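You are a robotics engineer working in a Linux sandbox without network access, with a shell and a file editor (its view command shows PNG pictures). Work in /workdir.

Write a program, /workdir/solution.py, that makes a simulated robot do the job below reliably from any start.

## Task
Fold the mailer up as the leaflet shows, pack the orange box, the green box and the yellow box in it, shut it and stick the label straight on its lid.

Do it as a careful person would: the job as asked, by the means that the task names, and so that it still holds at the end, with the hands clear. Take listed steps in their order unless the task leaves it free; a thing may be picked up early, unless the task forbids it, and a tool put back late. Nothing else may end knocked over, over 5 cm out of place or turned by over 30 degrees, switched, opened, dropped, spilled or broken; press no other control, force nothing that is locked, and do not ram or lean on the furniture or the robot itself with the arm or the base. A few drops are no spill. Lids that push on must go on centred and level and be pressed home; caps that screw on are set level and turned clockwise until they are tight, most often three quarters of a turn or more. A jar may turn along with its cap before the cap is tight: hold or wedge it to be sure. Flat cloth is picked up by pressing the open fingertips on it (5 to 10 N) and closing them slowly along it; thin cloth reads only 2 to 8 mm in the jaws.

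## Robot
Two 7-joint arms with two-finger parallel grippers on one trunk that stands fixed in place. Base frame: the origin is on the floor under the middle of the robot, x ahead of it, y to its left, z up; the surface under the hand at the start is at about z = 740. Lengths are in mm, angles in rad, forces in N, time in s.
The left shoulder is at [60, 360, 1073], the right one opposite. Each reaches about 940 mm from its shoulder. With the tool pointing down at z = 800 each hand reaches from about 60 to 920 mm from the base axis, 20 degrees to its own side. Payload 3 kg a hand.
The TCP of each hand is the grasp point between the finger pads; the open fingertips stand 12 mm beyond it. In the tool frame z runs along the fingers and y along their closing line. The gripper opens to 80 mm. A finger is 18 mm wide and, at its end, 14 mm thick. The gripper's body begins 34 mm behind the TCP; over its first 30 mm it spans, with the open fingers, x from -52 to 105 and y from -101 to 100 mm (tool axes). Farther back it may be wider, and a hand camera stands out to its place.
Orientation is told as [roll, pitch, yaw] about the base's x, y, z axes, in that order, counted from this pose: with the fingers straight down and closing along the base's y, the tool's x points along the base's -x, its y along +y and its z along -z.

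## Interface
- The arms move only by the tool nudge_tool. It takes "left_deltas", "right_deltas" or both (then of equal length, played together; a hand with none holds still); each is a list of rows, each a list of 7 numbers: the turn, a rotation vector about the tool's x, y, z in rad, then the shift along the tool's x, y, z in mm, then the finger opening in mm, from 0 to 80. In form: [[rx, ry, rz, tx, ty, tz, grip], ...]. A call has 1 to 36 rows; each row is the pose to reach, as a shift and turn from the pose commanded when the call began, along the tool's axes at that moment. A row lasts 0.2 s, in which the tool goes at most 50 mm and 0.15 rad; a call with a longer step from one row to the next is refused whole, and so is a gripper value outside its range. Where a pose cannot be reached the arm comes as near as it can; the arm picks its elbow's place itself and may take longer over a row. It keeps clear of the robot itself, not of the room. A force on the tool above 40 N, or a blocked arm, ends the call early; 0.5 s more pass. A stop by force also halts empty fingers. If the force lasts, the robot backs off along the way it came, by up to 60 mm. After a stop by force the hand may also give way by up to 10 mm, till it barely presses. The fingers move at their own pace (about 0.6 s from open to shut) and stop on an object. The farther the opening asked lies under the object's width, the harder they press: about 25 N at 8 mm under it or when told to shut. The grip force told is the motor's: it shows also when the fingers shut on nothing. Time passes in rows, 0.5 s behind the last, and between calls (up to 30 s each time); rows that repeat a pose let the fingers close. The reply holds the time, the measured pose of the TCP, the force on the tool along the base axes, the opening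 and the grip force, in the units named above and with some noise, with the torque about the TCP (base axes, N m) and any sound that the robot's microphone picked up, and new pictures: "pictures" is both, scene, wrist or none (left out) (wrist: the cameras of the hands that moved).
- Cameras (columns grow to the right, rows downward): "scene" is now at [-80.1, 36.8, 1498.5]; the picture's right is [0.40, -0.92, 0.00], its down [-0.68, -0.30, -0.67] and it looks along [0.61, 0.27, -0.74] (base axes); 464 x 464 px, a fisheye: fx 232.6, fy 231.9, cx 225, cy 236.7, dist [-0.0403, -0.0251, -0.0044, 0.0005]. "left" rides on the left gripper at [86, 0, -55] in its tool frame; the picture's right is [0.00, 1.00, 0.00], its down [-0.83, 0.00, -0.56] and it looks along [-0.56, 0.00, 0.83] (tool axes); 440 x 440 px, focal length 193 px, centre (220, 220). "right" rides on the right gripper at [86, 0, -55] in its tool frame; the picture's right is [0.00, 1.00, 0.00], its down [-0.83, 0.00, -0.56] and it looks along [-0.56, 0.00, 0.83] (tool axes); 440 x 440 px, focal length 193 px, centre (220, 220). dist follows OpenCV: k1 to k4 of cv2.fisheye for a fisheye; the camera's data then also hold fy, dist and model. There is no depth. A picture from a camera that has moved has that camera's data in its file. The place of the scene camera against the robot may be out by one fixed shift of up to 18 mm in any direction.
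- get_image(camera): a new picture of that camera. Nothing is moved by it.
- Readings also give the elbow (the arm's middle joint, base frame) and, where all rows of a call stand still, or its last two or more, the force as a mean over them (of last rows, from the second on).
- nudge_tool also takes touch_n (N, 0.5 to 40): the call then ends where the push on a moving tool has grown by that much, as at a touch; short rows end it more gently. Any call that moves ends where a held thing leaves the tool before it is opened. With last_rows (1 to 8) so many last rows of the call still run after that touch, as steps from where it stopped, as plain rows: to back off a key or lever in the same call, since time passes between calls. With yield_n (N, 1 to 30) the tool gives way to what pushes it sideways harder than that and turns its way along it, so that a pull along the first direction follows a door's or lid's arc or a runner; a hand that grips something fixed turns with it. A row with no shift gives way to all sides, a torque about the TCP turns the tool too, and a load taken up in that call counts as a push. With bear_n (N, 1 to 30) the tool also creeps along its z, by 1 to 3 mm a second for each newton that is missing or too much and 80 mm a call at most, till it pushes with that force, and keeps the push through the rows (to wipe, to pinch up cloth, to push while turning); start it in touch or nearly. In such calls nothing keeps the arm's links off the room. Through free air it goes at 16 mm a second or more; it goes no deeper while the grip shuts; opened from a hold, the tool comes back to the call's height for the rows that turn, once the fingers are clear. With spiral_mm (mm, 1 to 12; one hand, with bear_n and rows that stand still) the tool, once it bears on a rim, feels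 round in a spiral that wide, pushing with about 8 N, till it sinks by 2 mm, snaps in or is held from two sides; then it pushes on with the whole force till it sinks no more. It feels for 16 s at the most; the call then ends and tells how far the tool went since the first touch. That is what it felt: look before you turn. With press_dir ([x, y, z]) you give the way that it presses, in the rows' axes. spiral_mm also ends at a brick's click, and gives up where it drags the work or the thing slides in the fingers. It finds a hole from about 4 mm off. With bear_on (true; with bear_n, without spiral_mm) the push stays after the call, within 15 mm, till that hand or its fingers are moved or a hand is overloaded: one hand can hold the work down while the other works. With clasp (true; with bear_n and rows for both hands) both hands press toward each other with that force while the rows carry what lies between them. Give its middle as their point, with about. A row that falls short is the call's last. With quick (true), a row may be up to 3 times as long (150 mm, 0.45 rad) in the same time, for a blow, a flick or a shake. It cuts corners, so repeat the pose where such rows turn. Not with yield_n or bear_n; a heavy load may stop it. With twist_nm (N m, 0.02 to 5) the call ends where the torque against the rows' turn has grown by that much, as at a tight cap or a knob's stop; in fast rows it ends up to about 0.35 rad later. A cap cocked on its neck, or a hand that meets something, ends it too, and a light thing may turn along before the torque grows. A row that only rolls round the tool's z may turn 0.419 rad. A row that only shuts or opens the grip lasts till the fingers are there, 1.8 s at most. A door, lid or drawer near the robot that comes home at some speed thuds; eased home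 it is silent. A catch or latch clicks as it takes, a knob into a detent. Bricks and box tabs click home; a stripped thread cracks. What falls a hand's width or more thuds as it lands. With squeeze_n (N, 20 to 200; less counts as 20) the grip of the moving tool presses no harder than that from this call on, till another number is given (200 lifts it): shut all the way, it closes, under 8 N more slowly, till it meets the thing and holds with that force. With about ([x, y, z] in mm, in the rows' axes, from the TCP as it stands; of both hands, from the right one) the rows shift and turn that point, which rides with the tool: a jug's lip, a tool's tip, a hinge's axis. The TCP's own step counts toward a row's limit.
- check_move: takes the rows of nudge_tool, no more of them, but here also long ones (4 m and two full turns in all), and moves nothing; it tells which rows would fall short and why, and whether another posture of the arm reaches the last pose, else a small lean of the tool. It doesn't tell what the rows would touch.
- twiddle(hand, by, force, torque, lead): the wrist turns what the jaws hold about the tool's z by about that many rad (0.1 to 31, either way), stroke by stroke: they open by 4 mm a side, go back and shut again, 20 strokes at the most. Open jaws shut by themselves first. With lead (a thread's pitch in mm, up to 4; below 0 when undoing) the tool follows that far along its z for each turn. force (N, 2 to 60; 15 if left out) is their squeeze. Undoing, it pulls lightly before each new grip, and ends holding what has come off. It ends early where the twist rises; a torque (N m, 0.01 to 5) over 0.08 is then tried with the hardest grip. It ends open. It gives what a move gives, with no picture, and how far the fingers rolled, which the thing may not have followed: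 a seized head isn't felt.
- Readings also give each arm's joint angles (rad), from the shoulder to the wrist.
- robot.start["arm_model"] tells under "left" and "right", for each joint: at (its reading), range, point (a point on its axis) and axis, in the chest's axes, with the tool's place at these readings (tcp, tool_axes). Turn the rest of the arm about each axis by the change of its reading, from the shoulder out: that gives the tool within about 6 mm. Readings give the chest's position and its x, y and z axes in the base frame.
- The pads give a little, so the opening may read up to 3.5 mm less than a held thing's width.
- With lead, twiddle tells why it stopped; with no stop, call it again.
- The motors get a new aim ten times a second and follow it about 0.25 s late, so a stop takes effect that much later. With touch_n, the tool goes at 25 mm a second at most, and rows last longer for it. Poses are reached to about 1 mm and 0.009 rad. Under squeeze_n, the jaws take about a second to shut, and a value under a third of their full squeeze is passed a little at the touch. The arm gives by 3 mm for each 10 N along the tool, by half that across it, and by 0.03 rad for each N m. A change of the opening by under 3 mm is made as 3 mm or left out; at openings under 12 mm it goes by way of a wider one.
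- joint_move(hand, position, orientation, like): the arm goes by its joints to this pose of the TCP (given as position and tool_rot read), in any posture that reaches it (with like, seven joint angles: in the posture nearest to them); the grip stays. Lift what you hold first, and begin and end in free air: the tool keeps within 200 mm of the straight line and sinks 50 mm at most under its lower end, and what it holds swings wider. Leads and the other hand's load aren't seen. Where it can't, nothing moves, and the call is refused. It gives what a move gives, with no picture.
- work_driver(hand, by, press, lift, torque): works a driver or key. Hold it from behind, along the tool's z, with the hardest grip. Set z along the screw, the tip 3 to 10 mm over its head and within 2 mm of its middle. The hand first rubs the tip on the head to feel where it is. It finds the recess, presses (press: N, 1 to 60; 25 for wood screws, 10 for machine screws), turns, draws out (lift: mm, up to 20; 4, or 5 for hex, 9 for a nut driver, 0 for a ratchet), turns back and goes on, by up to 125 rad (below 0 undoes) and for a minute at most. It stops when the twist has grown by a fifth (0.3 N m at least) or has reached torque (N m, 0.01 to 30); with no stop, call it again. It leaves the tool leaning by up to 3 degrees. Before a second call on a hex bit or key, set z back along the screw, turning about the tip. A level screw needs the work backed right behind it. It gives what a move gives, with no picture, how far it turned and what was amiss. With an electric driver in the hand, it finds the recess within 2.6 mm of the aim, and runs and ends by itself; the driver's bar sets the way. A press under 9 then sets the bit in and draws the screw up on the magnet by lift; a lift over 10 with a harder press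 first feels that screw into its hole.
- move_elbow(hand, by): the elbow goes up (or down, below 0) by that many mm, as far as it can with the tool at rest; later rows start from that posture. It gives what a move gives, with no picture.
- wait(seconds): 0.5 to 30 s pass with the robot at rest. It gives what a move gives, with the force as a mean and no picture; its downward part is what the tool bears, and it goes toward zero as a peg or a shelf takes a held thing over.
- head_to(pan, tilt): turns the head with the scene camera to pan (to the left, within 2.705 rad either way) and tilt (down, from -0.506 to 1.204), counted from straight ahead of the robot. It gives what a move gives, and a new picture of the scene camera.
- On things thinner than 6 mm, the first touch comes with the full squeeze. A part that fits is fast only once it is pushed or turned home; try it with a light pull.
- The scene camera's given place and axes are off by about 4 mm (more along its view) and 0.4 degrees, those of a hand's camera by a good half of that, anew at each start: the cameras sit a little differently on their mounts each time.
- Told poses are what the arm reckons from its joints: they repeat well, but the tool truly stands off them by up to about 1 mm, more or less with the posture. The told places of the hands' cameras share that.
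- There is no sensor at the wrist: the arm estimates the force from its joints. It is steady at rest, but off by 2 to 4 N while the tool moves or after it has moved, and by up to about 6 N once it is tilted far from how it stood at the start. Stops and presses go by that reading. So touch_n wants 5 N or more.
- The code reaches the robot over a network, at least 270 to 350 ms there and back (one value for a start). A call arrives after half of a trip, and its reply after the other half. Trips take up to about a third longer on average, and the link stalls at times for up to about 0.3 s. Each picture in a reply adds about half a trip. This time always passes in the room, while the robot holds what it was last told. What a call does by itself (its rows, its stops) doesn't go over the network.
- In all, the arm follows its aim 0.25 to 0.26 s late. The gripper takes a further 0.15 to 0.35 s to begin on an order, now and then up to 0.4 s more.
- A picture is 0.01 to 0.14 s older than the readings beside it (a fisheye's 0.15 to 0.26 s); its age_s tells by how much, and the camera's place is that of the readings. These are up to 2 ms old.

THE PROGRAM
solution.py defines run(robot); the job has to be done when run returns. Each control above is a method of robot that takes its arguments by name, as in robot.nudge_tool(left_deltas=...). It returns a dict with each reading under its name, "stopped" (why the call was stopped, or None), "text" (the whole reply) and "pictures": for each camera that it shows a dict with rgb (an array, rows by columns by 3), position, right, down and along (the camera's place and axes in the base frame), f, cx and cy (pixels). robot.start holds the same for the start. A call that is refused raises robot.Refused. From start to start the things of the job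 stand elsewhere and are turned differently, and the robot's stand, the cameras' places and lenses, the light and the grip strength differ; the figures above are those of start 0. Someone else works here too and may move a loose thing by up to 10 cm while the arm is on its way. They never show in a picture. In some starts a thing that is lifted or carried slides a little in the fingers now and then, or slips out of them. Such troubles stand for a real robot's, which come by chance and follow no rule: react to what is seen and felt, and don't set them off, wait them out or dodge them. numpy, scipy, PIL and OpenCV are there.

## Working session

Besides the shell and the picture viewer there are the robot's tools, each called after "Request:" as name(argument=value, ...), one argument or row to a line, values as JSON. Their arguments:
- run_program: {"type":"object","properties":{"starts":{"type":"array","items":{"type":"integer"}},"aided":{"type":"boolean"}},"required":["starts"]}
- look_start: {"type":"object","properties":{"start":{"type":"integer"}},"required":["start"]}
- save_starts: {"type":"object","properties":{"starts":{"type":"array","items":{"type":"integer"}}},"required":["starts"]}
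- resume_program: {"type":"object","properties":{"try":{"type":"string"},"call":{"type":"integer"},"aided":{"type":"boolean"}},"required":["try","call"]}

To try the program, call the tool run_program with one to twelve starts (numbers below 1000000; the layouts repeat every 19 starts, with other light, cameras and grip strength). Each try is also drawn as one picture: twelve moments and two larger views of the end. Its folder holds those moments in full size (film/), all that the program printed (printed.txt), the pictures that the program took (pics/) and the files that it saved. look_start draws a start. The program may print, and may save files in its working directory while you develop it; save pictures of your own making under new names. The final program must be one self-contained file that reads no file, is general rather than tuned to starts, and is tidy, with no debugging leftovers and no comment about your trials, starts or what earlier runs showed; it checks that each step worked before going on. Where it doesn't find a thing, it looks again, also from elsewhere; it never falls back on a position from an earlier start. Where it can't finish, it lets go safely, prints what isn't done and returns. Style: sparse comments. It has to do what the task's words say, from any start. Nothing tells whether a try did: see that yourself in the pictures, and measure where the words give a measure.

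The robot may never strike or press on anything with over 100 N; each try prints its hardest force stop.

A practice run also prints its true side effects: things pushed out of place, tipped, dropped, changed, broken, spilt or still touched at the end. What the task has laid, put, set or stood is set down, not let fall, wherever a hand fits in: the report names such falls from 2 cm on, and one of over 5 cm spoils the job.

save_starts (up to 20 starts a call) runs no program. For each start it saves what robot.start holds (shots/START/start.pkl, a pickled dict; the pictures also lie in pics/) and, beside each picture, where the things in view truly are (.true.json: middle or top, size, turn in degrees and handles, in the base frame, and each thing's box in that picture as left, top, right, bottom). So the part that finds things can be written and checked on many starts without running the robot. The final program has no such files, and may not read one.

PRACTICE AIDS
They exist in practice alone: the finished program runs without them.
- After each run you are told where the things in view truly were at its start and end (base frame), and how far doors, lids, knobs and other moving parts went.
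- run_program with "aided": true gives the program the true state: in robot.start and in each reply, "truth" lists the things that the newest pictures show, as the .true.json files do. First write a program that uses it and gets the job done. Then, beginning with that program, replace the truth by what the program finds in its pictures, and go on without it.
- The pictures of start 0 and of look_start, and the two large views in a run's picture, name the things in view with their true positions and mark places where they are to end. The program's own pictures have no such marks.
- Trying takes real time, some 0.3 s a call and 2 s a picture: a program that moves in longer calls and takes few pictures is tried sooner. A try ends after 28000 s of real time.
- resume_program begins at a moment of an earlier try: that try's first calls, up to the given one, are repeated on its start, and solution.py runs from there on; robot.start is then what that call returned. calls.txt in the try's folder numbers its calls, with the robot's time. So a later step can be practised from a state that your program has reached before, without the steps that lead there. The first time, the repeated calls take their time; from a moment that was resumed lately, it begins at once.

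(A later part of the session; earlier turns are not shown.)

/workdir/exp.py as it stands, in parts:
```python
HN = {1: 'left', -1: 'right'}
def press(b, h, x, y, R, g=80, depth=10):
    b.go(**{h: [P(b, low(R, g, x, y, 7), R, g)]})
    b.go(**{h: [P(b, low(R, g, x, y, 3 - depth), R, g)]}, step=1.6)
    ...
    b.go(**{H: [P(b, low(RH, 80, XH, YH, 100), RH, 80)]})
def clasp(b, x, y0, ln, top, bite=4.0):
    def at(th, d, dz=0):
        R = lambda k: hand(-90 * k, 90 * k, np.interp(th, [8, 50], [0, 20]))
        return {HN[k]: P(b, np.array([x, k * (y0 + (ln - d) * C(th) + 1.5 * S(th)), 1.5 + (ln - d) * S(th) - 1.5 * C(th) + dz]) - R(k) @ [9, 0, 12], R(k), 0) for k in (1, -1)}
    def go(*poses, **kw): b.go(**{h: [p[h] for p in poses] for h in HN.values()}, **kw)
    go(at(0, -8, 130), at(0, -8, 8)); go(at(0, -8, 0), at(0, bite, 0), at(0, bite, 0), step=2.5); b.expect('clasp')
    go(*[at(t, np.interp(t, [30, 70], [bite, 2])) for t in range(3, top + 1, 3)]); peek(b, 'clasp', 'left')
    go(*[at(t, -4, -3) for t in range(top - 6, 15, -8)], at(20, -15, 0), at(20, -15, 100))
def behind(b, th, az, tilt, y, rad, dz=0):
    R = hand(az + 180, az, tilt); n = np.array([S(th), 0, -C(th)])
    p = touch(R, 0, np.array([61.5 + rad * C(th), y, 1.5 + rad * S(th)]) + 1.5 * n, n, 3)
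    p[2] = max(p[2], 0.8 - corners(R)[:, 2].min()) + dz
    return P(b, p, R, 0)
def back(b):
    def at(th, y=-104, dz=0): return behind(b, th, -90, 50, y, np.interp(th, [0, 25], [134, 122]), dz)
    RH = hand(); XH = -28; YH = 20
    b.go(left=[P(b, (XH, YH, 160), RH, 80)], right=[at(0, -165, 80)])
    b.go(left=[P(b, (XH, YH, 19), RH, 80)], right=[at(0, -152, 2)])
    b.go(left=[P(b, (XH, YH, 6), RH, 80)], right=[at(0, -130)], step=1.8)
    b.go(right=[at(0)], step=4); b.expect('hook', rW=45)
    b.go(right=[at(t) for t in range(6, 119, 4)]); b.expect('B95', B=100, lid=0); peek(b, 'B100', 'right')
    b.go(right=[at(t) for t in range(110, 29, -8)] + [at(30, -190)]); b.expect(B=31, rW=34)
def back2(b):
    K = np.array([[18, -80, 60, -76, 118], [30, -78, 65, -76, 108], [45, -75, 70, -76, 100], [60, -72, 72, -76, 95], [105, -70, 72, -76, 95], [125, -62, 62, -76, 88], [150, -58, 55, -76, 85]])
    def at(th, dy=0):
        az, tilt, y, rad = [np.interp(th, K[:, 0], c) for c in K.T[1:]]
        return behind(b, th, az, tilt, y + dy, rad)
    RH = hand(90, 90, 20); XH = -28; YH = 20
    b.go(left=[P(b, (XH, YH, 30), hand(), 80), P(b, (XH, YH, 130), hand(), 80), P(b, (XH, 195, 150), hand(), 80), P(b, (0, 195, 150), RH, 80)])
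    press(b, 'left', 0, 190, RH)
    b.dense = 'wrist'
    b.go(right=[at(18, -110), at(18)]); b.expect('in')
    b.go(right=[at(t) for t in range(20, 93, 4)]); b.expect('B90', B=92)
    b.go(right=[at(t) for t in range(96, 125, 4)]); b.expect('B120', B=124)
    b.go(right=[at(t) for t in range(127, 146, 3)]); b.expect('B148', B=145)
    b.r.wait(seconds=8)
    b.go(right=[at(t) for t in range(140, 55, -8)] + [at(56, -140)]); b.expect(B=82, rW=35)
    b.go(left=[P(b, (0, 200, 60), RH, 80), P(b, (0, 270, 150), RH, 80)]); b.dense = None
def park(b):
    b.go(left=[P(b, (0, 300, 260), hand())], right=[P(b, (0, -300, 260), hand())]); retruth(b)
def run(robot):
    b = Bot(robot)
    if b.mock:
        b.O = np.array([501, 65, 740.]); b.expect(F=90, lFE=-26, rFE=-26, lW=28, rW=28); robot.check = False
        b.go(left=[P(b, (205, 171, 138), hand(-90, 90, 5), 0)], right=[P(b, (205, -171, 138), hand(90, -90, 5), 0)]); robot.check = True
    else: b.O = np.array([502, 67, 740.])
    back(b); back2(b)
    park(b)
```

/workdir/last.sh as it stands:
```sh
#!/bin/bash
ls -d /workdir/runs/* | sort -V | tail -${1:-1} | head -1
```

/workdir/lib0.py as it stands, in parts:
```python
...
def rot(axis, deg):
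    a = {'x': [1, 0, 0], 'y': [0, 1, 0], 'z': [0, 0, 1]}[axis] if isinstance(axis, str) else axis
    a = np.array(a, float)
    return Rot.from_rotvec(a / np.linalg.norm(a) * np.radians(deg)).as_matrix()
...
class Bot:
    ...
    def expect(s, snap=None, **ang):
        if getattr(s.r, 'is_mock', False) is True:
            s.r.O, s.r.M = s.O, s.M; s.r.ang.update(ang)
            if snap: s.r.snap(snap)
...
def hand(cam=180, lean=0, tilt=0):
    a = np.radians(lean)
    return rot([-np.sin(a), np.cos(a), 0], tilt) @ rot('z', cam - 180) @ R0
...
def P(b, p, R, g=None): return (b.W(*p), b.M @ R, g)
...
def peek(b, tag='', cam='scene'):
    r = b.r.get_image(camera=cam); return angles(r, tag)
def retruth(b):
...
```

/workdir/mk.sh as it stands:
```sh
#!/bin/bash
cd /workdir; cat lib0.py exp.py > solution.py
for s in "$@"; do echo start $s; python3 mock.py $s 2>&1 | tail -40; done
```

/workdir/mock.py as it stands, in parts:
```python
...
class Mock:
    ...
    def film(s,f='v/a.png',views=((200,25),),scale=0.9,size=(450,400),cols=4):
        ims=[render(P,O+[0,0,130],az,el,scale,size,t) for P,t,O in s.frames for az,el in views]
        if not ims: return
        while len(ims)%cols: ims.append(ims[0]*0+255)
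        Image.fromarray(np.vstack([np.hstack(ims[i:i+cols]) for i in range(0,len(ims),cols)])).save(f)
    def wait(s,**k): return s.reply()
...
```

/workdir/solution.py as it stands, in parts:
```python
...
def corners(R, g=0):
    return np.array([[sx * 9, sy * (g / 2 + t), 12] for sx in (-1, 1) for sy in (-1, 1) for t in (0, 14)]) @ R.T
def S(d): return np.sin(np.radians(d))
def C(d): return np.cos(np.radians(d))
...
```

```bash
cd /workdir
cat runs/025_start0/calls.txt | tail -6
python3 - <<'E'
s=open('exp.py').read()
a=s.index('def park(b):')
s=s[:a]+'''def hold(b, k):
    RH = hand(90 * k, 90 * k, 20)
    b.go(**{HN[k]: [P(b, (0, 250 * k, 150), RH, 80)]}); press(b, HN[k], 0, 190 * k, RH)
def unhold(b, k):
    RH = hand(90 * k, 90 * k, 20)
    b.go(**{HN[k]: [P(b, (0, 200 * k, 60), RH, 80), P(b, (0, 270 * k, 150), RH, 80)]})
def ears(b, k):
    h = HN[k]; n = h[0]
    def at(x, y, z, g, tilt=52):
        R = hand(-90 * k, 90 * k, tilt)
        return P(b, np.array([x, k * y, z]) - R @ [9, 0, 12], R, g)
    go = lambda *p, **kw: b.go(**{h: list(p)}, **kw)
    go(at(-112, 200, 90, 0), at(-112, 165, 24, 0), at(-110, 128, 24, 0)); b.expect('e0')
    b.dense = 'wrist'
    go(at(-70, 131, 24, 0), at(-50, 124, 24, 0), at(-40, 112, 24, 0), at(-36, 95, 24, 0), step=8); b.expect('e1', **{n + 'FE': 95})
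    go(at(-36, 165, 34, 80, 60)); b.expect(**{n + 'FE': 45})
    go(at(42, 165, 34, 80, 60), at(42, 138, 34, 80, 60), step=20); b.expect('e2')
    go(at(0, 136, 34, 80, 60), at(0, 120, 28, 56, 55), at(0, 95, 24, 50), step=8); b.expect('e3', **{n + 'FE': 90, n + 'BE': 90})
    go(at(0, 76, 24, 50), at(0, 76, 24, 70), at(0, 76, 24, 70), step=5); b.expect('e4', **{n + 'FE': 148, n + 'BE': 148})
    b.r.wait(seconds=3)
    go(at(0, 130, 30, 50), at(0, 200, 80, 50), step=15); b.expect(**{n + 'FE': 82, n + 'BE': 82})
    b.dense = None
'''+s[a:]
s=s[:s.index('def run(')]+'''def setup(b, O, yaw, ang, **poses):
    b.O = np.array([*O, 740.]); b.M = rot('z', yaw)
    if b.mock:
        b.expect(**ang); b.r.check = False; b.go(**{h: [P(b, *p)] for h, p in poses.items()}); b.r.check = True
def run(robot):
    b = Bot(robot)
    setup(b, (501, 68), 0, dict(F=86, B=82, lFE=-26, rFE=-26, lW=28, rW=35), left=((0, 271, 148), hand(90, 90, 20)), right=((135, -225, 75), hand(108, -72, 72), 0))
    b.go(right=[P(b, (135, -270, 130), hand(90, -90, 60))])
    hold(b, 1); ears(b, -1); unhold(b, 1)
    b.go(right=[P(b, (0, -270, 160), hand(90, -90, 30))], left=[P(b, (0, 290, 170), hand(-90, 90, 30))])
    hold(b, -1); ears(b, 1); unhold(b, -1)
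    park(b)
'''
open('exp.py','w').write(s)
E
./mk.sh 0 | cut -c1-190
```

```text
33 109.1 s nudge_tool
34 118.2 s wait
35 122.1 s nudge_tool
36 124.2 s nudge_tool
37 128.7 s nudge_tool
38 129.1 s get_image
start 0
5  lfing+/lI:-10.0 lfing-/lI:-10.0 lfing+/lT:-4.6 lfing-/lT:-4.6
7  rbody/rFE:-13.4 rfing-/rFE:-10.7 rfing+/rFE:-10.5 rbody/rBE:0.1
8  rblock/rI:5.3
9  rcam/rW:5.0 rblock/rI:5.3
10  rfing-/rFE:-27.5 rbody/rBE:-18.2 rbody/rFE:-7.9 rfing+/rBE:-7.7 rcam/rW:4.7 rblock/rI:5.3
11  rfing+/rBE:-20.5 rfing-/rFE:-20.5
17  rfing+/rI:-10.0 rfing-/rI:-10.0 rfing+/rT:-4.6 rfing-/rT:-4.6
19  lbody/lFE:-13.4 lfing+/lFE:-10.7 lfing-/lFE:-10.5 lbody/lBE:0.1
20  lblock/lI:5.3
21  lcam/lW:1.2 lblock/lI:5.3
22  lfing+/lFE:-27.5 lbody/lBE:-18.2 lbody/lFE:-7.9 lfing-/lBE:-7.7 lcam/lW:2.7 lblock/lI:5.3
23  lfing+/lFE:-20.5 lfing-/lBE:-20.5
```

Request:
resume_program(
  try="025_start0",
  call=36,
  aided=true,
)

```text
start 0: the program ran to its end; ended at 207 s after 28 calls; force stops 0; side effects: none; picture: runs/026_start0/film.png
truly, at the start (base frame, mm): mailer middle [523.0, 65.0, 741.0], turned -95.0 degrees; orange box middle [584.0, -273.0, 756.0], turned -84.0 degrees; mailer inside top [527.0, 64.0, 743.0], turned -95.0 degrees; green box middle [668.0, -269.0, 756.0], turned -91.0 degrees; yellow box middle [752.0, -264.0, 756.0], turned -85.0 degrees; label middle [661.0, 444.0, 815.0], turned -91.0 degrees; mailer left back ear middle [629.0, 179.0, 741.0], turned to 0.0 degrees (shut 90.0, open 0.0); mailer left outer wall middle [534.0, 199.0, 741.0], turned to 0.0 degrees (shut 90.0, open 0.0); mailer left wall top middle [537.0, 239.0, 741.0], turned to 0.0 degrees (shut 90.0, open 0.0); mailer left inner wall middle [540.0, 278.0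, 741.0], turned to 0.0 degrees (shut 90.0, open 0.0); mailer left lid wing middle [726.0, 163.0, 741.0], turned to 0.0 degrees (shut 90.0, open 0.0); mailer right inner wall middle [506.0, -149.0, 741.0], turned to 0.0 degrees (shut 90.0, open 0.0); mailer back wall middle [621.0, 57.0, 741.0], turned to -0.0 degrees (shut 90.0, open 0.0); service kit board middle [669.0, -268.0, 744.0], turned -87.0 degrees; mailer left front ear middle [437.0, 195.0, 741.0], turned to -0.0 degrees (shut 90.0, open 0.0); mailer right wall top middle [509.0, -110.0, 741.0], turned to 0.0 degrees (shut 90.0, open 0.0)
truly, at the end (base frame, mm): mailer middle [495.0, 71.0, 741.0], turned -93.0 degrees; orange box middle [584.0, -273.0, 756.0], turned -84.0 degrees; mailer inside top [499.0, 71.0, 743.0], turned -93.0 degrees; green box middle [668.0, -269.0, 756.0], turned -91.0 degrees; yellow box middle [752.0, -264.0, 756.0], turned -85.0 degrees; label middle [661.0, 444.0, 815.0], turned -91.0 degrees; mailer right lid wing middle [574.0, -34.0, 875.0], turned to 56.8 degrees (shut 90.0, open 0.0); mailer left lid wing middle [593.0, 178.0, 871.0], turned to 28.7 degrees (shut 90.0, open 0.0); mailer left inner wall middle [506.0, 285.0, 742.0], turned to 0.6 degrees (shut 90.0, open 0.0); mailer right inner wall middle [485.0, -142.0, 742.0], turned to 0.5 degrees (shut 90.0, open 0.0); mailer left wall top middle [504.0, 246.0, 742.0], turned to -0.5 degrees (shut 90.0, open 0.0); mailer right wall top middle [487.0, -103.0, 742.0], turned to -0.6 degrees (shut 90.0, open 0.0); mailer left front ear middle [459.0, 170.0, 781.0], turned to 85.8 degrees (shut 90.0, open 0.0); mailer left back ear middle [547.0, 168.0, 784.0], turned to 82.6 degrees (shut 90.0, open 0.0); mailer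 right front ear middle [447.0, -33.0, 781.0], turned to 65.9 degrees (shut 90.0, open 0.0); label feeder middle [687.0, 444.0, 777.0], turned -91.0 degrees
truly, parts that move: mailer left back ear turns from 90 (shut) to 0 (open) degrees: 0 at the start, -13.2 to 143.9 on the way, 82.6 at the end; mailer left outer wall turns from 90 (shut) to 0 (open) degrees: 0 at the start, -0.4 to 2.2 on the way, 0.1 at the end; mailer left wall top turns from 90 (shut) to 0 (open) degrees: 0 at the start, -1.1 to 0.4 on the way, -0.5 at the end; mailer left inner wall turns from 90 (shut) to 0 (open) degrees: 0 at the start, 0 to 1.4 on the way, 0.6 at the end; mailer left lid wing turns from 90 (shut) to 0 (open) degrees: 0 at the start, 0 to 28.8 on the way, 28.7 at the end; mailer right inner wall turns from 90 (shut) to 0 (open) degrees: 0 at the start, 0 to 1.9 on the way, 0.5 at the end; mailer back wall turns from 90 (shut) to 0 (open) degrees: -0 at the start, -0 to 142.4 on the way, 83 at the end; mailer left front ear turns from 90 (shut) to 0 (open) degrees: -0 at the start, -27.4 to 148.3 on the way, 85.8 at the end
```

```bash
cd /workdir; cut -c1-250 $(./last.sh)/log.txt
```

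```text
t=126 l(1,270,149) e(0.1,0.2,0.0) F(2,-1,-2) w80 r(134,-270,131) e(-0.8,-0.4,0.7) F(4,1,-2) w0  
t=128 l(0,250,150) e(0.1,0.2,0.3) F(2,1,-1) w80 r(134,-270,131) e(-0.6,0.1,0.7) F(4,1,-2) w0  
t=129 l(0,186,22) e(0.0,-0.1,0.5) F(1,1,0) w80 r(134,-270,130) e(-0.6,0.1,0.0) F(4,1,-0) w0  
t=132 l(0,185,17) e(0.2,-0.2,9.2) F(-5,-1,27) w80 r(134,-270,130) e(-1.0,-0.2,0.2) F(4,0,-1) w0  
t=135 l(0,185,17) e(0.3,-0.2,9.2) F(-5,-1,28) w80 r(-111,-143,25) e(-1.2,-0.3,0.8) F(3,1,-1) w0  
t=139 l(1,186,17) e(0.7,-0.1,9.2) F(-4,-1,27) w80 r(-37,-111,25) e(-0.9,-1.3,0.8) F(3,-2,-0) w0  
     M=([503.0, 68.0, 742.0], -90.0, 0) lFE=-26.1 rFE=90.9
t=141 l(1,186,17) e(0.7,-0.1,9.2) F(-4,0,27) w80 r(-36,-180,33) e(-0.5,0.1,1.0) F(4,1,0) w79  
     M=([503.0, 68.0, 742.0], -90.0, 0) lFE=-26.1 rFE=45.6
t=143 l(1,186,17) e(1.0,0.1,9.2) F(-4,-1,27) w80 r(42,-153,33) e(-0.2,0.1,1.2) F(4,1,-1) w79  
     M=([503.0, 68.0, 742.0], -90.0, 0) lFE=-26.1 rFE=45.6
t=147 l(1,188,16) e(1.1,2.9,9.0) F(-3,6,26) w80 r(3,-116,26) e(2.7,-6.4,1.4) F(7,-8,-0) w50  
     M=([491.0, 72.0, 745.0], -93.0, 2) lFE=-26.1 lO=2.1 rBE=63.8 rFE=79.7 rI=1.9 rO=-6.8 rT=1.9
t=149 l(2,189,16) e(1.6,3.7,9.1) F(-2,7,26) w80 r(-1,-93,26) e(-0.8,-1.8,1.3) F(3,-3,1) w69  
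     B=93.7 M=([494.0, 73.0, 745.0], -92.0, 2) lFE=-26.1 lO=2.2 rBE=172.0 rFE=115.5 rO=-2.1
t=156 l(2,189,16) e(1.7,3.6,9.1) F(-2,7,26) w80 r(-1,-215,81) e(-0.9,0.3,0.5) F(3,1,-1) w50  
     M=([494.0, 73.0, 742.0], -92.0, 0) lFE=-26.1 rFE=66.0 rW=57.0
t=158 l(0,270,150) e(0.1,0.1,0.4) F(1,-0,0) w80 r(0,-215,80) e(0.0,0.1,-0.1) F(4,2,-0) w50  
t=165 l(0,290,171) e(0.1,0.4,0.6) F(3,-1,-1) w80 r(-1,-270,161) e(-0.7,-0.1,0.9) F(2,1,-0) w50  
t=172 l(0,290,171) e(0.0,0.5,0.6) F(2,-0,-1) w80 r(-0,-251,151) e(-0.5,-0.6,0.7) F(0,0,0) w79  
t=173 l(-0,290,171) e(-0.2,0.4,0.8) F(2,0,-2) w80 r(-1,-186,22) e(-0.7,-0.4,0.8) F(-1,0,0) w79  
t=176 l(-0,290,171) e(-0.4,0.5,0.9) F(2,0,-1) w80 r(0,-186,17) e(0.2,-0.6,9.9) F(-6,-1,24) w80  
t=179 l(-111,144,25) e(-0.6,0.5,0.7) F(3,3,-1) w0 r(1,-186,17) e(0.6,-0.9,9.9) F(-2,-1,22) w80  
t=182 l(-37,115,25) e(-0.7,4.7,1.1) F(1,10,2) w0 r(2,-187,18) e(1.5,-1.1,10.1) F(-1,-2,22) w80  
     F=92.2 M=([498.0, 72.0, 742.0], -93.0, 0) lFE=101.7 rBE=100.3 rFE=66.0
t=184 l(-36,180,33) e(-0.1,0.3,0.9) F(5,0,-1) w80 r(2,-187,18) e(1.5,-1.1,10.1) F(-1,-2,22) w80  
     M=([498.0, 72.0, 742.0], -93.0, 0) lFE=51.5 rBE=100.3 rFE=66.0
t=187 l(42,153,33) e(0.4,-0.1,0.4) F(2,-1,2) w80 r(2,-187,18) e(1.5,-1.1,10.1) F(-1,-2,22) w80  
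     M=([498.0, 72.0, 741.0], -93.0, 0) lFE=51.5 rBE=100.3 rFE=66.0
t=190 l(-0,112,26) e(-0.1,1.9,1.7) F(3,5,1) w50 r(1,-186,18) e(1.4,-0.6,10.1) F(-1,-1,22) w80  
     M=([496.0, 72.0, 741.0], -93.0, 0) lBE=94.1 lFE=103.5 rBE=100.3 rFE=66.0
t=193 l(0,92,26) e(0.0,0.6,1.4) F(2,0,2) w70 r(1,-186,18) e(1.4,-0.6,10.1) F(-0,-1,22) w80  
     F=83.5 M=([496.0, 72.0, 741.0], -93.0, 0) lBE=143.9 lFE=148.3 rBE=100.3 rFE=65.9
t=200 l(-0,215,81) e(-0.1,0.4,0.6) F(2,-1,-2) w50 r(1,-186,18) e(1.4,-0.6,10.1) F(-0,-1,21) w80  
     M=([496.0, 72.0, 742.0], -93.0, 0) lBE=82.6 lFE=85.8 rBE=100.3 rFE=65.9
t=202 l(0,215,81) e(0.4,-0.1,0.4) F(2,0,-2) w50 r(-1,-271,151) e(-0.7,-0.7,0.6) F(2,1,-1) w79  
t=206 l(1,300,260) e(0.8,0.3,0.3) F(2,-0,-1) w50 r(-0,-300,261) e(-0.4,-0.4,0.6) F(-1,-0,-0) w79  
frame [495.  71. 740.] -3.0
     M=([495.0, 71.0, 741.0], -93.0, 0) lBE=82.6 lFE=85.8 lW=28.7 rFE=65.9 rW=56.8
```

```bash
cd /workdir; python3 - <<'E'
s=open('exp.py').read()
s=s.replace("def at(th, y=-104, dz=0)","def at(th, y=-101, dz=0)").replace("range(6, 119, 4)","range(6, 111, 4)").replace("range(110, 29, -8)] + [at(30, -190)]","range(102, 29, -8)] + [at(30, -190)]")
a=s.index("    b.dense = 'wrist'\n    b.go(right=[at(18"); z=s.index('def hold(b')
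s=s[:a]+'''    b.go(right=[at(18, -110), at(18)]); b.expect('in')
    b.go(right=[at(t) for t in [*range(20, 125, 4), *range(127, 146, 3)]]); b.expect('B148', B=145)
    b.r.wait(seconds=8); peek(b, 'B', 'right')
    b.go(right=[at(t) for t in range(140, 55, -8)] + [at(56, -140)]); b.expect(B=82, rW=35)
    R = hand(90, -90, 70)
    def tip(x, y, z): return P(b, np.array([x, y, z]) - R @ [0, 0, 12], R, 0)
    b.go(right=[tip(100, -220, 140), tip(0, -200, 140), tip(0, -118, 140), tip(78, -118, 135)], step=20); peek(b, 'back', 'left')
    b.go(right=[tip(30, -125, 135), tip(0, -220, 140)]); b.expect(B=72); peek(b, 'parked', 'left')
'''+s[z:]
a=s.index("    go(at(-112, 200, 90, 0)"); z=s.index('def park(b')
s=s[:a]+'''    go(at(-105, 200, 90, 0), at(-105, 165, 21, 0), at(-105, 132, 21, 0)); b.expect('e0')
    b.dense = 'wrist'
    go(at(-70, 136, 21, 0), at(-50, 130, 21, 0), at(-36, 116, 21, 0), at(-32, 99, 21, 0), step=8); b.expect('e1', **{n + 'FE': 85})
    go(at(-32, 165, 21, 80)); b.expect(**{n + 'FE': 40})
    go(at(40, 165, 21, 80), at(40, 140, 21, 80), step=20); b.expect('e2')
    go(at(0, 138, 21, 80), at(0, 120, 21, 50), at(0, 95, 21, 40), step=8); b.expect('e3', **{n + 'FE': 90, n + 'BE': 90})
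    go(at(0, 76, 22, 40), at(0, 76, 22, 70), at(0, 76, 22, 70), step=5); b.expect('e4', **{n + 'FE': 148, n + 'BE': 148})
    b.r.wait(seconds=3)
    go(at(0, 130, 30, 50), at(0, 200, 80, 50), step=15); b.expect(**{n + 'FE': 82, n + 'BE': 82})
    b.dense = None
'''+s[z:]
s=s.replace("def at(x, y, z, g, tilt=52)","def at(x, y, z, g, tilt=50)")
s=s[:s.index('def run(')]+'''def run(robot):
    b = Bot(robot)
    setup(b, (502, 67), 0, dict(F=90, lFE=-26, rFE=-26, lW=28, rW=28), left=((205, 171, 138), hand(-90, 90, 5), 0), right=((205, -171, 138), hand(90, -90, 5), 0))
    back(b); back2(b)
    ears(b, -1); unhold(b, 1)
    b.go(right=[P(b, (0, -270, 160), hand(90, -90, 30))], left=[P(b, (0, 290, 170), hand(-90, 90, 30))]); retruth(b)
    hold(b, -1); ears(b, 1); unhold(b, -1)
    park(b)
'''
open('exp.py','w').write(s)
E
./mk.sh 0 | cut -c1-190 | tail -18
```

```text
start 0
3  rblock/table:5.1
4  lfing+/base:-9.0 lfing-/base:-9.0 rblock/table:3.1 lbody/F:4.7 lbody/lFE:5.5
5  rfing+/rW:-15.1 rfing-/rW:-15.1 rblock/table:3.1 rbody/rW:3.2
6  rfing+/rW:-11.7 rfing-/rW:-11.7 rbody/rW:2.3 rblock/table:3.1
7  rbody/rW:0.7
10  lfing+/lI:-10.0 lfing-/lI:-10.0 lfing+/lT:-4.6 lfing-/lT:-4.6
11  rbody/rBE:-0.2 rbody/rW:0.1 rstalk/rW:3.3
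12  rbody/rW:-36.0 rfing+/rW:-18.4 rfing-/rW:-16.4 rfing-/lid:-12.7 rfing+/lid:-10.0 rbody/lid:-4.1 rbody/tuck:0.3
14  rfing-/rW:-15.8 rfing+/rW:-4.5
15  rfing-/rW:-11.6 rfing+/rW:-6.0
17  rbody/rFE:-13.1 rfing+/rFE:-7.8 rbody/rBE:4.4
20  rfing-/rFE:-21.3 rbody/rBE:-18.6 rfing+/rBE:-11.1 rbody/rFE:-10.7
21  rfing+/rBE:-20.5 rfing-/rFE:-20.5
27  rfing+/rI:-10.0 rfing-/rI:-10.0 rfing+/rT:-4.6 rfing-/rT:-4.6
29  lbody/lFE:-13.1 lfing-/lFE:-7.8 lbody/lBE:4.4
32  lfing+/lFE:-21.3 lbody/lBE:-18.6 lfing-/lBE:-11.1 lbody/lFE:-10.7
33  lfing+/lFE:-20.5 lfing-/lBE:-20.5
```

Request:
resume_program(
  try="018_start0",
  call=19,
  aided=true,
)

```text
start 0: the program ran to its end; ended at 204 s after 44 calls; force stops 0; side effects: none; picture: runs/027_start0/film.png
truly, at the start (base frame, mm): mailer middle [523.0, 65.0, 741.0], turned -95.0 degrees; orange box middle [584.0, -273.0, 756.0], turned -84.0 degrees; mailer inside top [527.0, 64.0, 743.0], turned -95.0 degrees; green box middle [668.0, -269.0, 756.0], turned -91.0 degrees; yellow box middle [752.0, -264.0, 756.0], turned -85.0 degrees; label middle [661.0, 444.0, 815.0], turned -91.0 degrees; mailer left back ear middle [629.0, 179.0, 741.0], turned to 0.0 degrees (shut 90.0, open 0.0); mailer left outer wall middle [534.0, 199.0, 741.0], turned to 0.0 degrees (shut 90.0, open 0.0); mailer left wall top middle [537.0, 239.0, 741.0], turned to 0.0 degrees (shut 90.0, open 0.0); mailer left inner wall middle [540.0, 278.0, 741.0], turned to 0.0 degrees (shut 90.0, open 0.0); mailer left lid wing middle [726.0, 163.0, 741.0], turned to 0.0 degrees (shut 90.0, open 0.0); mailer right inner wall middle [506.0, -149.0, 741.0], turned to 0.0 degrees (shut 90.0, open 0.0); mailer back wall middle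 [621.0, 57.0, 741.0], turned to -0.0 degrees (shut 90.0, open 0.0); service kit board middle [669.0, -268.0, 744.0], turned -87.0 degrees; mailer left front ear middle [437.0, 195.0, 741.0], turned to -0.0 degrees (shut 90.0, open 0.0); mailer right wall top middle [509.0, -110.0, 741.0], turned to 0.0 degrees (shut 90.0, open 0.0)
truly, at the end (base frame, mm): mailer middle [503.0, 67.0, 742.0], turned -90.0 degrees; orange box middle [584.0, -273.0, 756.0], turned -84.0 degrees; mailer inside top [507.0, 67.0, 743.0], turned -90.0 degrees; green box middle [668.0, -269.0, 756.0], turned -91.0 degrees; yellow box middle [752.0, -264.0, 756.0], turned -85.0 degrees; label middle [661.0, 444.0, 815.0], turned -91.0 degrees; mailer right lid wing middle [596.0, -41.0, 872.0], turned to 37.2 degrees (shut 90.0, open 0.0); mailer left lid wing middle [599.0, 178.0, 871.0], turned to 28.7 degrees (shut 90.0, open 0.0); mailer right inner wall middle [504.0, -147.0, 742.0], turned to 0.6 degrees (shut 90.0, open 0.0); mailer left inner wall middle [502.0, 281.0, 742.0], turned to 0.7 degrees (shut 90.0, open 0.0); mailer right wall top middle [503.0, -108.0, 742.0], turned to -0.7 degrees (shut 90.0, open 0.0); mailer left wall top middle [502.0, 242.0, 742.0], turned to -0.3 degrees (shut 90.0, open 0.0); mailer right back ear middle [552.0, -34.0, 784.0], turned to 77.4 degrees (shut 90.0, open 0.0); mailer right front ear middle [459.0, -31.0, 783.0], turned to 83.1 degrees (shut 90.0, open 0.0); mailer left back ear middle [551.0, 168.0, 784.0], turned to 78.5 degrees (shut 90.0, open 0.0); mailer left front ear middle [458.0, 166.0, 783.0], turned to 80.5 degrees (shut 90.0, open 0.0)
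truly, parts that move: mailer left back ear turns from 90 (shut) to 0 (open) degrees: 0 at the start, -12.7 to 136.3 on the way, 78.5 at the end; mailer left outer wall turns from 90 (shut) to 0 (open) degrees: 0 at the start, -1 to 0.1 on the way, 0 at the end; mailer left wall top turns from 90 (shut) to 0 (open) degrees: 0 at the start, -1 to 0 on the way, -0.3 at the end; mailer left inner wall turns from 90 (shut) to 0 (open) degrees: 0 at the start, 0 to 1.2 on the way, 0.7 at the end; mailer left lid wing turns from 90 (shut) to 0 (open) degrees: 0 at the start, 0 to 28.8 on the way, 28.7 at the end; mailer right inner wall turns from 90 (shut) to 0 (open) degrees: 0 at the start, 0 to 1 on the way, 0.6 at the end; mailer back wall turns from 90 (shut) to 0 (open) degrees: -0 at the start, -0 to 142.1 on the way, 69.6 at the end; mailer left front ear turns from 90 (shut) to 0 (open) degrees: -0 at the start, -26.2 to 139.5 on the way, 80.5 at the end
```

```bash
cd /workdir; cut -c1-200 $(./last.sh)/log.txt | awk '/^t=/{p=$0;next}{if(p)print p;p="";print}'
```

```text
t=82 l(-27,20,14) e(1.4,0.4,8.4) F(-3,4,25) w80 r(37,-108,130) e(0.7,-1.2,0.6) F(5,-1,-3) w0  
    B100 B=95.1 F=90.4 M=([502.0, 67.0, 741.0], -90.0, 0) lFE=-26.2 lid=3.7 rFE=-26.2 rW=79.1
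t=107 l(1,186,17) e(1.3,0.7,9.2) F(-5,-2,30) w80 r(9,-74,70) e(2.9,0.2,3.6) F(9,3,5) w0  
    B B=142.1 M=([502.0, 67.0, 741.0], -90.0, 0) lBE=-12.7 lid=5.4 rBE=-12.7 rFE=-26.1 rW=32.4
t=125 l(2,186,17) e(1.5,0.7,9.3) F(-2,-3,30) w80 r(78,-129,139) e(0.3,0.1,-0.3) F(5,2,-2) w0  
    back M=([502.0, 67.0, 742.0], -90.0, 0) lFE=-26.1 rW=37.2
t=128 l(2,186,17) e(1.6,0.7,9.3) F(-2,-3,30) w80 r(-0,-231,144) e(-0.2,0.2,0.3) F(5,2,-2) w0  
    parked M=([502.0, 67.0, 742.0], -90.0, 0) lFE=-26.1 rFE=-26.1 rW=37.2
t=136 l(2,186,16) e(1.8,0.9,9.0) F(-3,-2,30) w80 r(-31,-115,22) e(0.9,-0.9,0.3) F(3,0,-1) w0  
     F=88.7 M=([503.0, 67.0, 742.0], -90.0, 0) lFE=-26.1 rFE=85.4
t=138 l(2,186,16) e(1.8,0.9,9.0) F(-3,-3,30) w80 r(-32,-180,23) e(-0.2,-0.4,1.3) F(4,2,-2) w79  
     M=([503.0, 67.0, 742.0], -90.0, 0) lFE=-26.1 rFE=43.3
t=140 l(2,187,16) e(1.8,1.0,9.0) F(-2,-4,30) w80 r(40,-155,22) e(-0.1,-0.4,0.5) F(4,1,0) w79  
     M=([503.0, 67.0, 742.0], -90.0, 0) lFE=-26.1 rBE=1.9 rFE=43.3
t=144 l(2,187,16) e(1.8,1.0,9.0) F(-2,-4,30) w80 r(0,-111,22) e(0.2,-0.9,0.5) F(4,-2,-2) w40  
     F=88.1 M=([503.0, 67.0, 742.0], -90.0, 0) lFE=-26.1 rBE=90.8 rFE=91.3
t=147 l(2,187,16) e(1.8,1.1,9.0) F(-2,-4,30) w80 r(0,-92,24) e(0.3,-0.5,1.0) F(5,-0,1) w70  
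     B=71.4 F=75.8 M=([503.0, 67.0, 742.0], -90.0, 0) lFE=-26.1 rBE=134.6 rFE=143.6
t=154 l(2,187,16) e(1.9,1.1,9.0) F(-2,-3,30) w80 r(0,-215,81) e(0.1,0.2,0.5) F(3,2,0) w50  
     M=([503.0, 67.0, 742.0], -90.0, 0) lFE=-26.1 rBE=77.5 rFE=83.2
t=162 l(0,290,169) e(0.5,0.4,-1.0) F(3,-1,-2) w80 r(1,-270,161) e(1.2,0.4,1.1) F(2,1,-1) w50  
frame [502.3  68.2 740. ] 0.2
     M=([502.0, 68.0, 742.0], -90.0, 0) lW=28.8 rBE=77.5 rFE=83.1 rW=37.2
t=180 l(-31,115,21) e(0.5,1.0,-0.8) F(5,3,0) w0 r(2,-186,18) e(2.1,-0.4,10.2) F(-3,-1,25) w79  
     F=87.7 M=([504.0, 68.0, 742.0], -90.0, 0) lFE=84.9 rBE=77.4 rFE=83.1
t=182 l(-32,181,21) e(0.1,1.0,-0.7) F(2,-0,0) w80 r(2,-186,18) e(2.1,-0.4,10.2) F(-3,-2,25) w79  
     M=([504.0, 68.0, 742.0], -90.0, 0) lFE=41.9 rBE=77.4 rFE=83.1
t=184 l(40,156,21) e(-0.0,1.2,-0.7) F(4,1,-1) w80 r(2,-186,18) e(2.1,-0.4,10.2) F(-2,-1,24) w79  
     M=([504.0, 68.0, 742.0], -90.0, 0) lFE=41.9 rBE=77.4 rFE=83.1
t=188 l(-0,111,22) e(-0.2,1.3,-0.1) F(2,2,0) w40 r(2,-186,18) e(2.2,-0.2,10.2) F(-3,-1,25) w79  
     F=87.4 M=([503.0, 68.0, 742.0], -90.0, 0) lBE=90.5 lFE=90.1 rBE=77.4 rFE=83.1
t=190 l(0,92,22) e(0.5,1.1,-0.3) F(3,-0,1) w70 r(2,-186,18) e(2.2,-0.2,10.2) F(-3,-1,25) w79  
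     B=69.6 F=75.7 M=([503.0, 68.0, 741.0], -90.0, 0) lBE=136.3 lFE=139.5 rBE=77.4 rFE=83.1
t=197 l(-0,216,80) e(-0.0,1.2,-0.9) F(1,-1,-3) w50 r(2,-186,18) e(2.3,-0.2,10.2) F(-2,-1,25) w79  
     M=([503.0, 68.0, 742.0], -90.0, 0) lBE=78.5 lFE=80.5 rBE=77.4 rFE=83.1
t=204 l(-0,300,259) e(-0.2,0.5,-0.7) F(1,-1,-0) w50 r(2,-298,260) e(1.6,1.6,0.5) F(-1,1,-0) w79  
frame [503.  67. 740.] 0.0
     M=([503.0, 67.0, 742.0], -90.0, 0) lBE=78.5 lFE=80.5 lW=28.7 rBE=77.4 rFE=83.1 rW=37.2
```

```bash
cd /workdir
python3 - <<'E'
s=open('exp.py').read()
a=s.index('def clasp(b'); z=s.index('def behind(b')
s=s[:a]+'''def edge(b, k, x, y0, ln, th, d, dz=0, cam=-1):
    R = hand(90 * k * cam, 90 * k, np.interp(th, [8, 50], [0, 20]))
    return P(b, np.array([x, k * (y0 + (ln - d) * C(th) + 1.5 * S(th)), 1.5 + (ln - d) * S(th) - 1.5 * C(th) + dz]) - R @ [-9 * cam, 0, 12], R, 0)
def wing(b, bite=4.0):
    def at(k, th, d, dz=0): return edge(b, k, 205, 87.5, 62.5, th, d, dz)
    def both(*poses, **kw): b.go(**{HN[k]: [at(k, *p) for p in poses] for k in (1, -1)}, **kw)
    both((0, -8, 130), (0, -8, 8)); both((0, -8, 0), (0, bite, 0), (0, bite, 0), step=2.5); b.expect('clasp')
    b.go(right=[at(-1, t, np.interp(t, [30, 70], [bite, 2])) for t in range(3, 61, 3)]); peek(b, 'clasp', 'right')
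    b.go(right=[at(-1, t, -4, -3) for t in range(54, 15, -8)] + [at(-1, 20, -15, 0), at(-1, 20, -15, 100)], left=[at(1, 0, 2, 0), at(1, 0, 0, 0)] + [at(1, 0, -2, 0)] * 3 + [at(1, 0, -10, 2), at(1, 0, -10, 130)]); b.expect(rW=27)
'''+s[z:]
s=s.replace("    def at(th, y=-101, dz=0): return behind(b, th, -90, 50, y, np.interp(th, [0, 25], [134, 122]), dz)\n",
"""    R = hand(90, -90, 50)
    def at(th, y=-103, dz=0): return P(b, np.array([75.5 + 118 * C(th) - 12 * S(th), y, 2.3 + 118 * S(th) + 12 * C(th) + dz]) - R @ [9, 0, 12], R, 0)
""").replace("range(6, 111, 4)","range(4, 113, 4)").replace("range(102, 29, -8)] + [at(30, -190)]","range(104, 23, -8)] + [at(24, -190)]")
s=s.replace("range(127, 146, 3)","range(127, 149, 3)")
s=s.replace("at(0, 76, 22, 70), at(0, 76, 22, 70)","at(0, 76, 22, 76), at(0, 76, 22, 76)").replace("    b.dense = 'wrist'\n    go(at(-70","    go(at(-70")
a=s.index('def park(b')
s=s[:a]+'''def upright(b):
    R = hand(-90, 90, 60)
    def tip(x, y, z): return P(b, np.array([x, y, z]) - R @ [0, 0, 12], R, 0)
    b.go(left=[tip(-110, 170, 70), tip(-110, 80, 55), tip(-78, 80, 55), tip(-75, 80, 55), tip(-95, 80, 55), tip(-95, 200, 90)], step=15); b.expect(F=87)
    b.go(left=[tip(150, 200, 135), tip(150, 135, 135), tip(100, 135, 135), tip(76, 135, 135), tip(120, 135, 135), tip(120, 230, 135)], step=15); b.expect(B=85); peek(b, 'up', 'scene')
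def roll(b, k):
    h = HN[k]; n = h[0]
    go = lambda *p, **kw: b.go(**{h: list(p)}, **kw)
    def at(th, d, dz=0): return edge(b, k, 0, 176, 72, th, d, dz, cam=1)
    go(at(0, -8, 130), at(0, -8, 8)); go(at(0, -8, 0), at(0, 7, 0), at(0, 7, 0), step=2.5); b.expect('bite')
    b.dense = 'wrist'
    go(*[at(t, np.interp(t, [20, 60], [7, 3])) for t in range(3, 61, 3)]); b.expect('60', **{n + 'T': 30, n + 'I': 30})
    def tip(y, z, tilt, g, cam=180):
        R = hand(180 - k * (180 - cam), 90 * k, tilt); c = corners(R, g); w = np.exp(-k * c[:, 1] / 1.5)
        return P(b, np.array([-5, k * y, z]) - w @ c / w.sum() * [0, 1, 1], R, g)
    def at(O, chi, rho, tilt, g, cam=180):
        D = O + chi
        return tip(98.5 + 73 * C(O) + 6.8 * C(O + chi / 2) + rho * C(D) + 1.5 * S(D), 1.5 + 73 * S(O) + 6.8 * S(O + chi / 2) + rho * S(D) - 1.5 * C(D), tilt, g, cam)
    def ex(O, chi): b.expect(f'{O},{chi}', **{n + 'O': O, n + 'T': chi / 2, n + 'I': chi / 2})
    go(at(3, 80, 50, 20, 0, 90), at(12, 82, 45, 20, 0, 100), at(22, 82, 45, 22, 0, 140), at(32, 82, 45, 28, 0), step=6); ex(32, 82)
    go(at(40, 82, 45, 35, 70), at(50, 82, 45, 42, 70), at(60, 84, 45, 44, 70), step=6); ex(60, 84)
    go(at(72, 86, 45, 38, 70), at(72, 86, 45, 38, 42), at(80, 88, 45, 30, 42), at(88, 90, 45, 22, 42), step=6); ex(88, 90)
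    def straddle(z, tilt, g, gap=1):
        R = hand(180, 90 * k, tilt)
        return P(b, np.array([-5, k * (100 + gap), z]) - R @ [0, k * g / 2, 12], R, g)
    go(straddle(50, 10, 42), straddle(34, 0, 42), step=4); ex(90, 135)
    go(*[straddle(34, 0, g) for g in (36, 30, 24, 18, 14)], step=3); ex(90, 172)
    go(straddle(34, 0, 10, 0), straddle(34, 0, 0, -5), straddle(34, 0, 0, -5), straddle(34, 0, 0, -5), straddle(34, 0, 0, -5), step=3); ex(90, 180)
    go(straddle(34, 0, 40, 15), straddle(34, 0, 40, 15), straddle(34, 0, 40, 15), straddle(110, 0, 40, 15), step=20)
    b.dense = None
'''+s[a:]
s=s[:s.index('def run(')]+'''def run(robot):
    b = Bot(robot)
    setup(b, (501.5, 66.3), 0, dict(F=90, lFE=-26, rFE=-26), left=((-116, 60, 158), hand(180, 180, 20), 0), right=((34, -45, 115), hand(180, 0, 40), 80))
    wing(b); back(b); back2(b)
    ears(b, -1); unhold(b, 1)
    b.go(right=[P(b, (0, -270, 160), hand(90, -90, 30))], left=[P(b, (0, 290, 170), hand(-90, 90, 30))]); retruth(b)
    hold(b, -1); ears(b, 1); upright(b); roll(b, 1)
    unhold(b, -1)
    park(b)
'''
open('exp.py','w').write(s)
E
./mk.sh 0 | cut -c1-190 | tail -14; python3 - <<'E'
import sys; sys.argv=['x']
import importlib.util
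from mock import *
sp=importlib.util.spec_from_file_location('sol','solution.py'); m=importlib.util.module_from_spec(sp); sp.loader.exec_module(m); m.L=lambda *a:None
r=Mock(0); r.check=False; b=m.Bot(r); m.setup(b,(501,66),0,dict(F=87,B=85,lFE=85,lBE=85,rFE=85,rBE=85,rW=30),left=((120,230,135),m.hand(-90,90,60),0),right=((0,-190,16),m.hand(-90,-90,20),80)); m.roll(b,1)
r.frames=[([c for c in P if c.name not in ('F','upper','elbow','fore','fore2','cam','stalk')],t,O+[0,130,-30]) for P,t,O in r.frames]; r.film('v/a.png',views=((180,0),),scale=1.3,size=(430,330))
E
```

```text
25  rfing+/rBE:-20.5 rfing-/rFE:-20.5
31  rfing+/rI:-10.0 rfing-/rI:-10.0 rfing+/rT:-4.6 rfing-/rT:-4.6
33  lbody/lFE:-13.1 lfing-/lFE:-7.8 lbody/lBE:4.4
36  lfing+/lFE:-21.3 lbody/lBE:-18.6 lfing-/lBE:-11.1 lbody/lFE:-10.7
37  lfing+/lFE:-20.5 lfing-/lBE:-20.5 lbody/lW:5.7
39  lfing-/F:-8.7 lfing-/lFE:-7.5
40  lfing+/lW:-11.9 lfing-/lW:-5.5
45  lfing+/lI:-7.2 lfing-/lI:-7.2
46  lfing-/lI:-12.6
47  lfing+/lI:-24.6 lfing-/lI:-17.6 lfing+/lO:-10.0 lfing+/lT:-9.8
48  lfing-/lI:-24.8 lbody/lI:-3.3 lbody/lT:-0.4 lbody/lO:5.6
49  lfing-/lI:-27.1 lbody/lT:1.6 lbody/lI:1.9 lbody/lO:5.6
50  lfing-/lI:-5.5 lfing+/lFE:-4.3 lbody/lT:3.6 lbody/lI:4.9 lbody/lO:5.6
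51  lbody/lT:4.1 lbody/lI:5.6 lbody/lO:5.6
5  lfing+/lI:-7.2 lfing-/lI:-7.2
6  lfing-/lI:-12.6
7  lfing+/lI:-24.6 lfing-/lI:-17.6 lfing+/lO:-10.0 lfing+/lT:-9.8
8  lfing-/lI:-24.8 lbody/lI:-3.3 lbody/lT:-0.4 lbody/lO:5.6
9  lfing-/lI:-27.1 lbody/lT:1.6 lbody/lI:1.9 lbody/lO:5.6
10  lfing-/lI:-5.5 lbody/lT:3.6 lbody/lI:4.9 lbody/lO:5.6
11  lbody/lT:4.1 lbody/lI:5.6 lbody/lO:5.6
```

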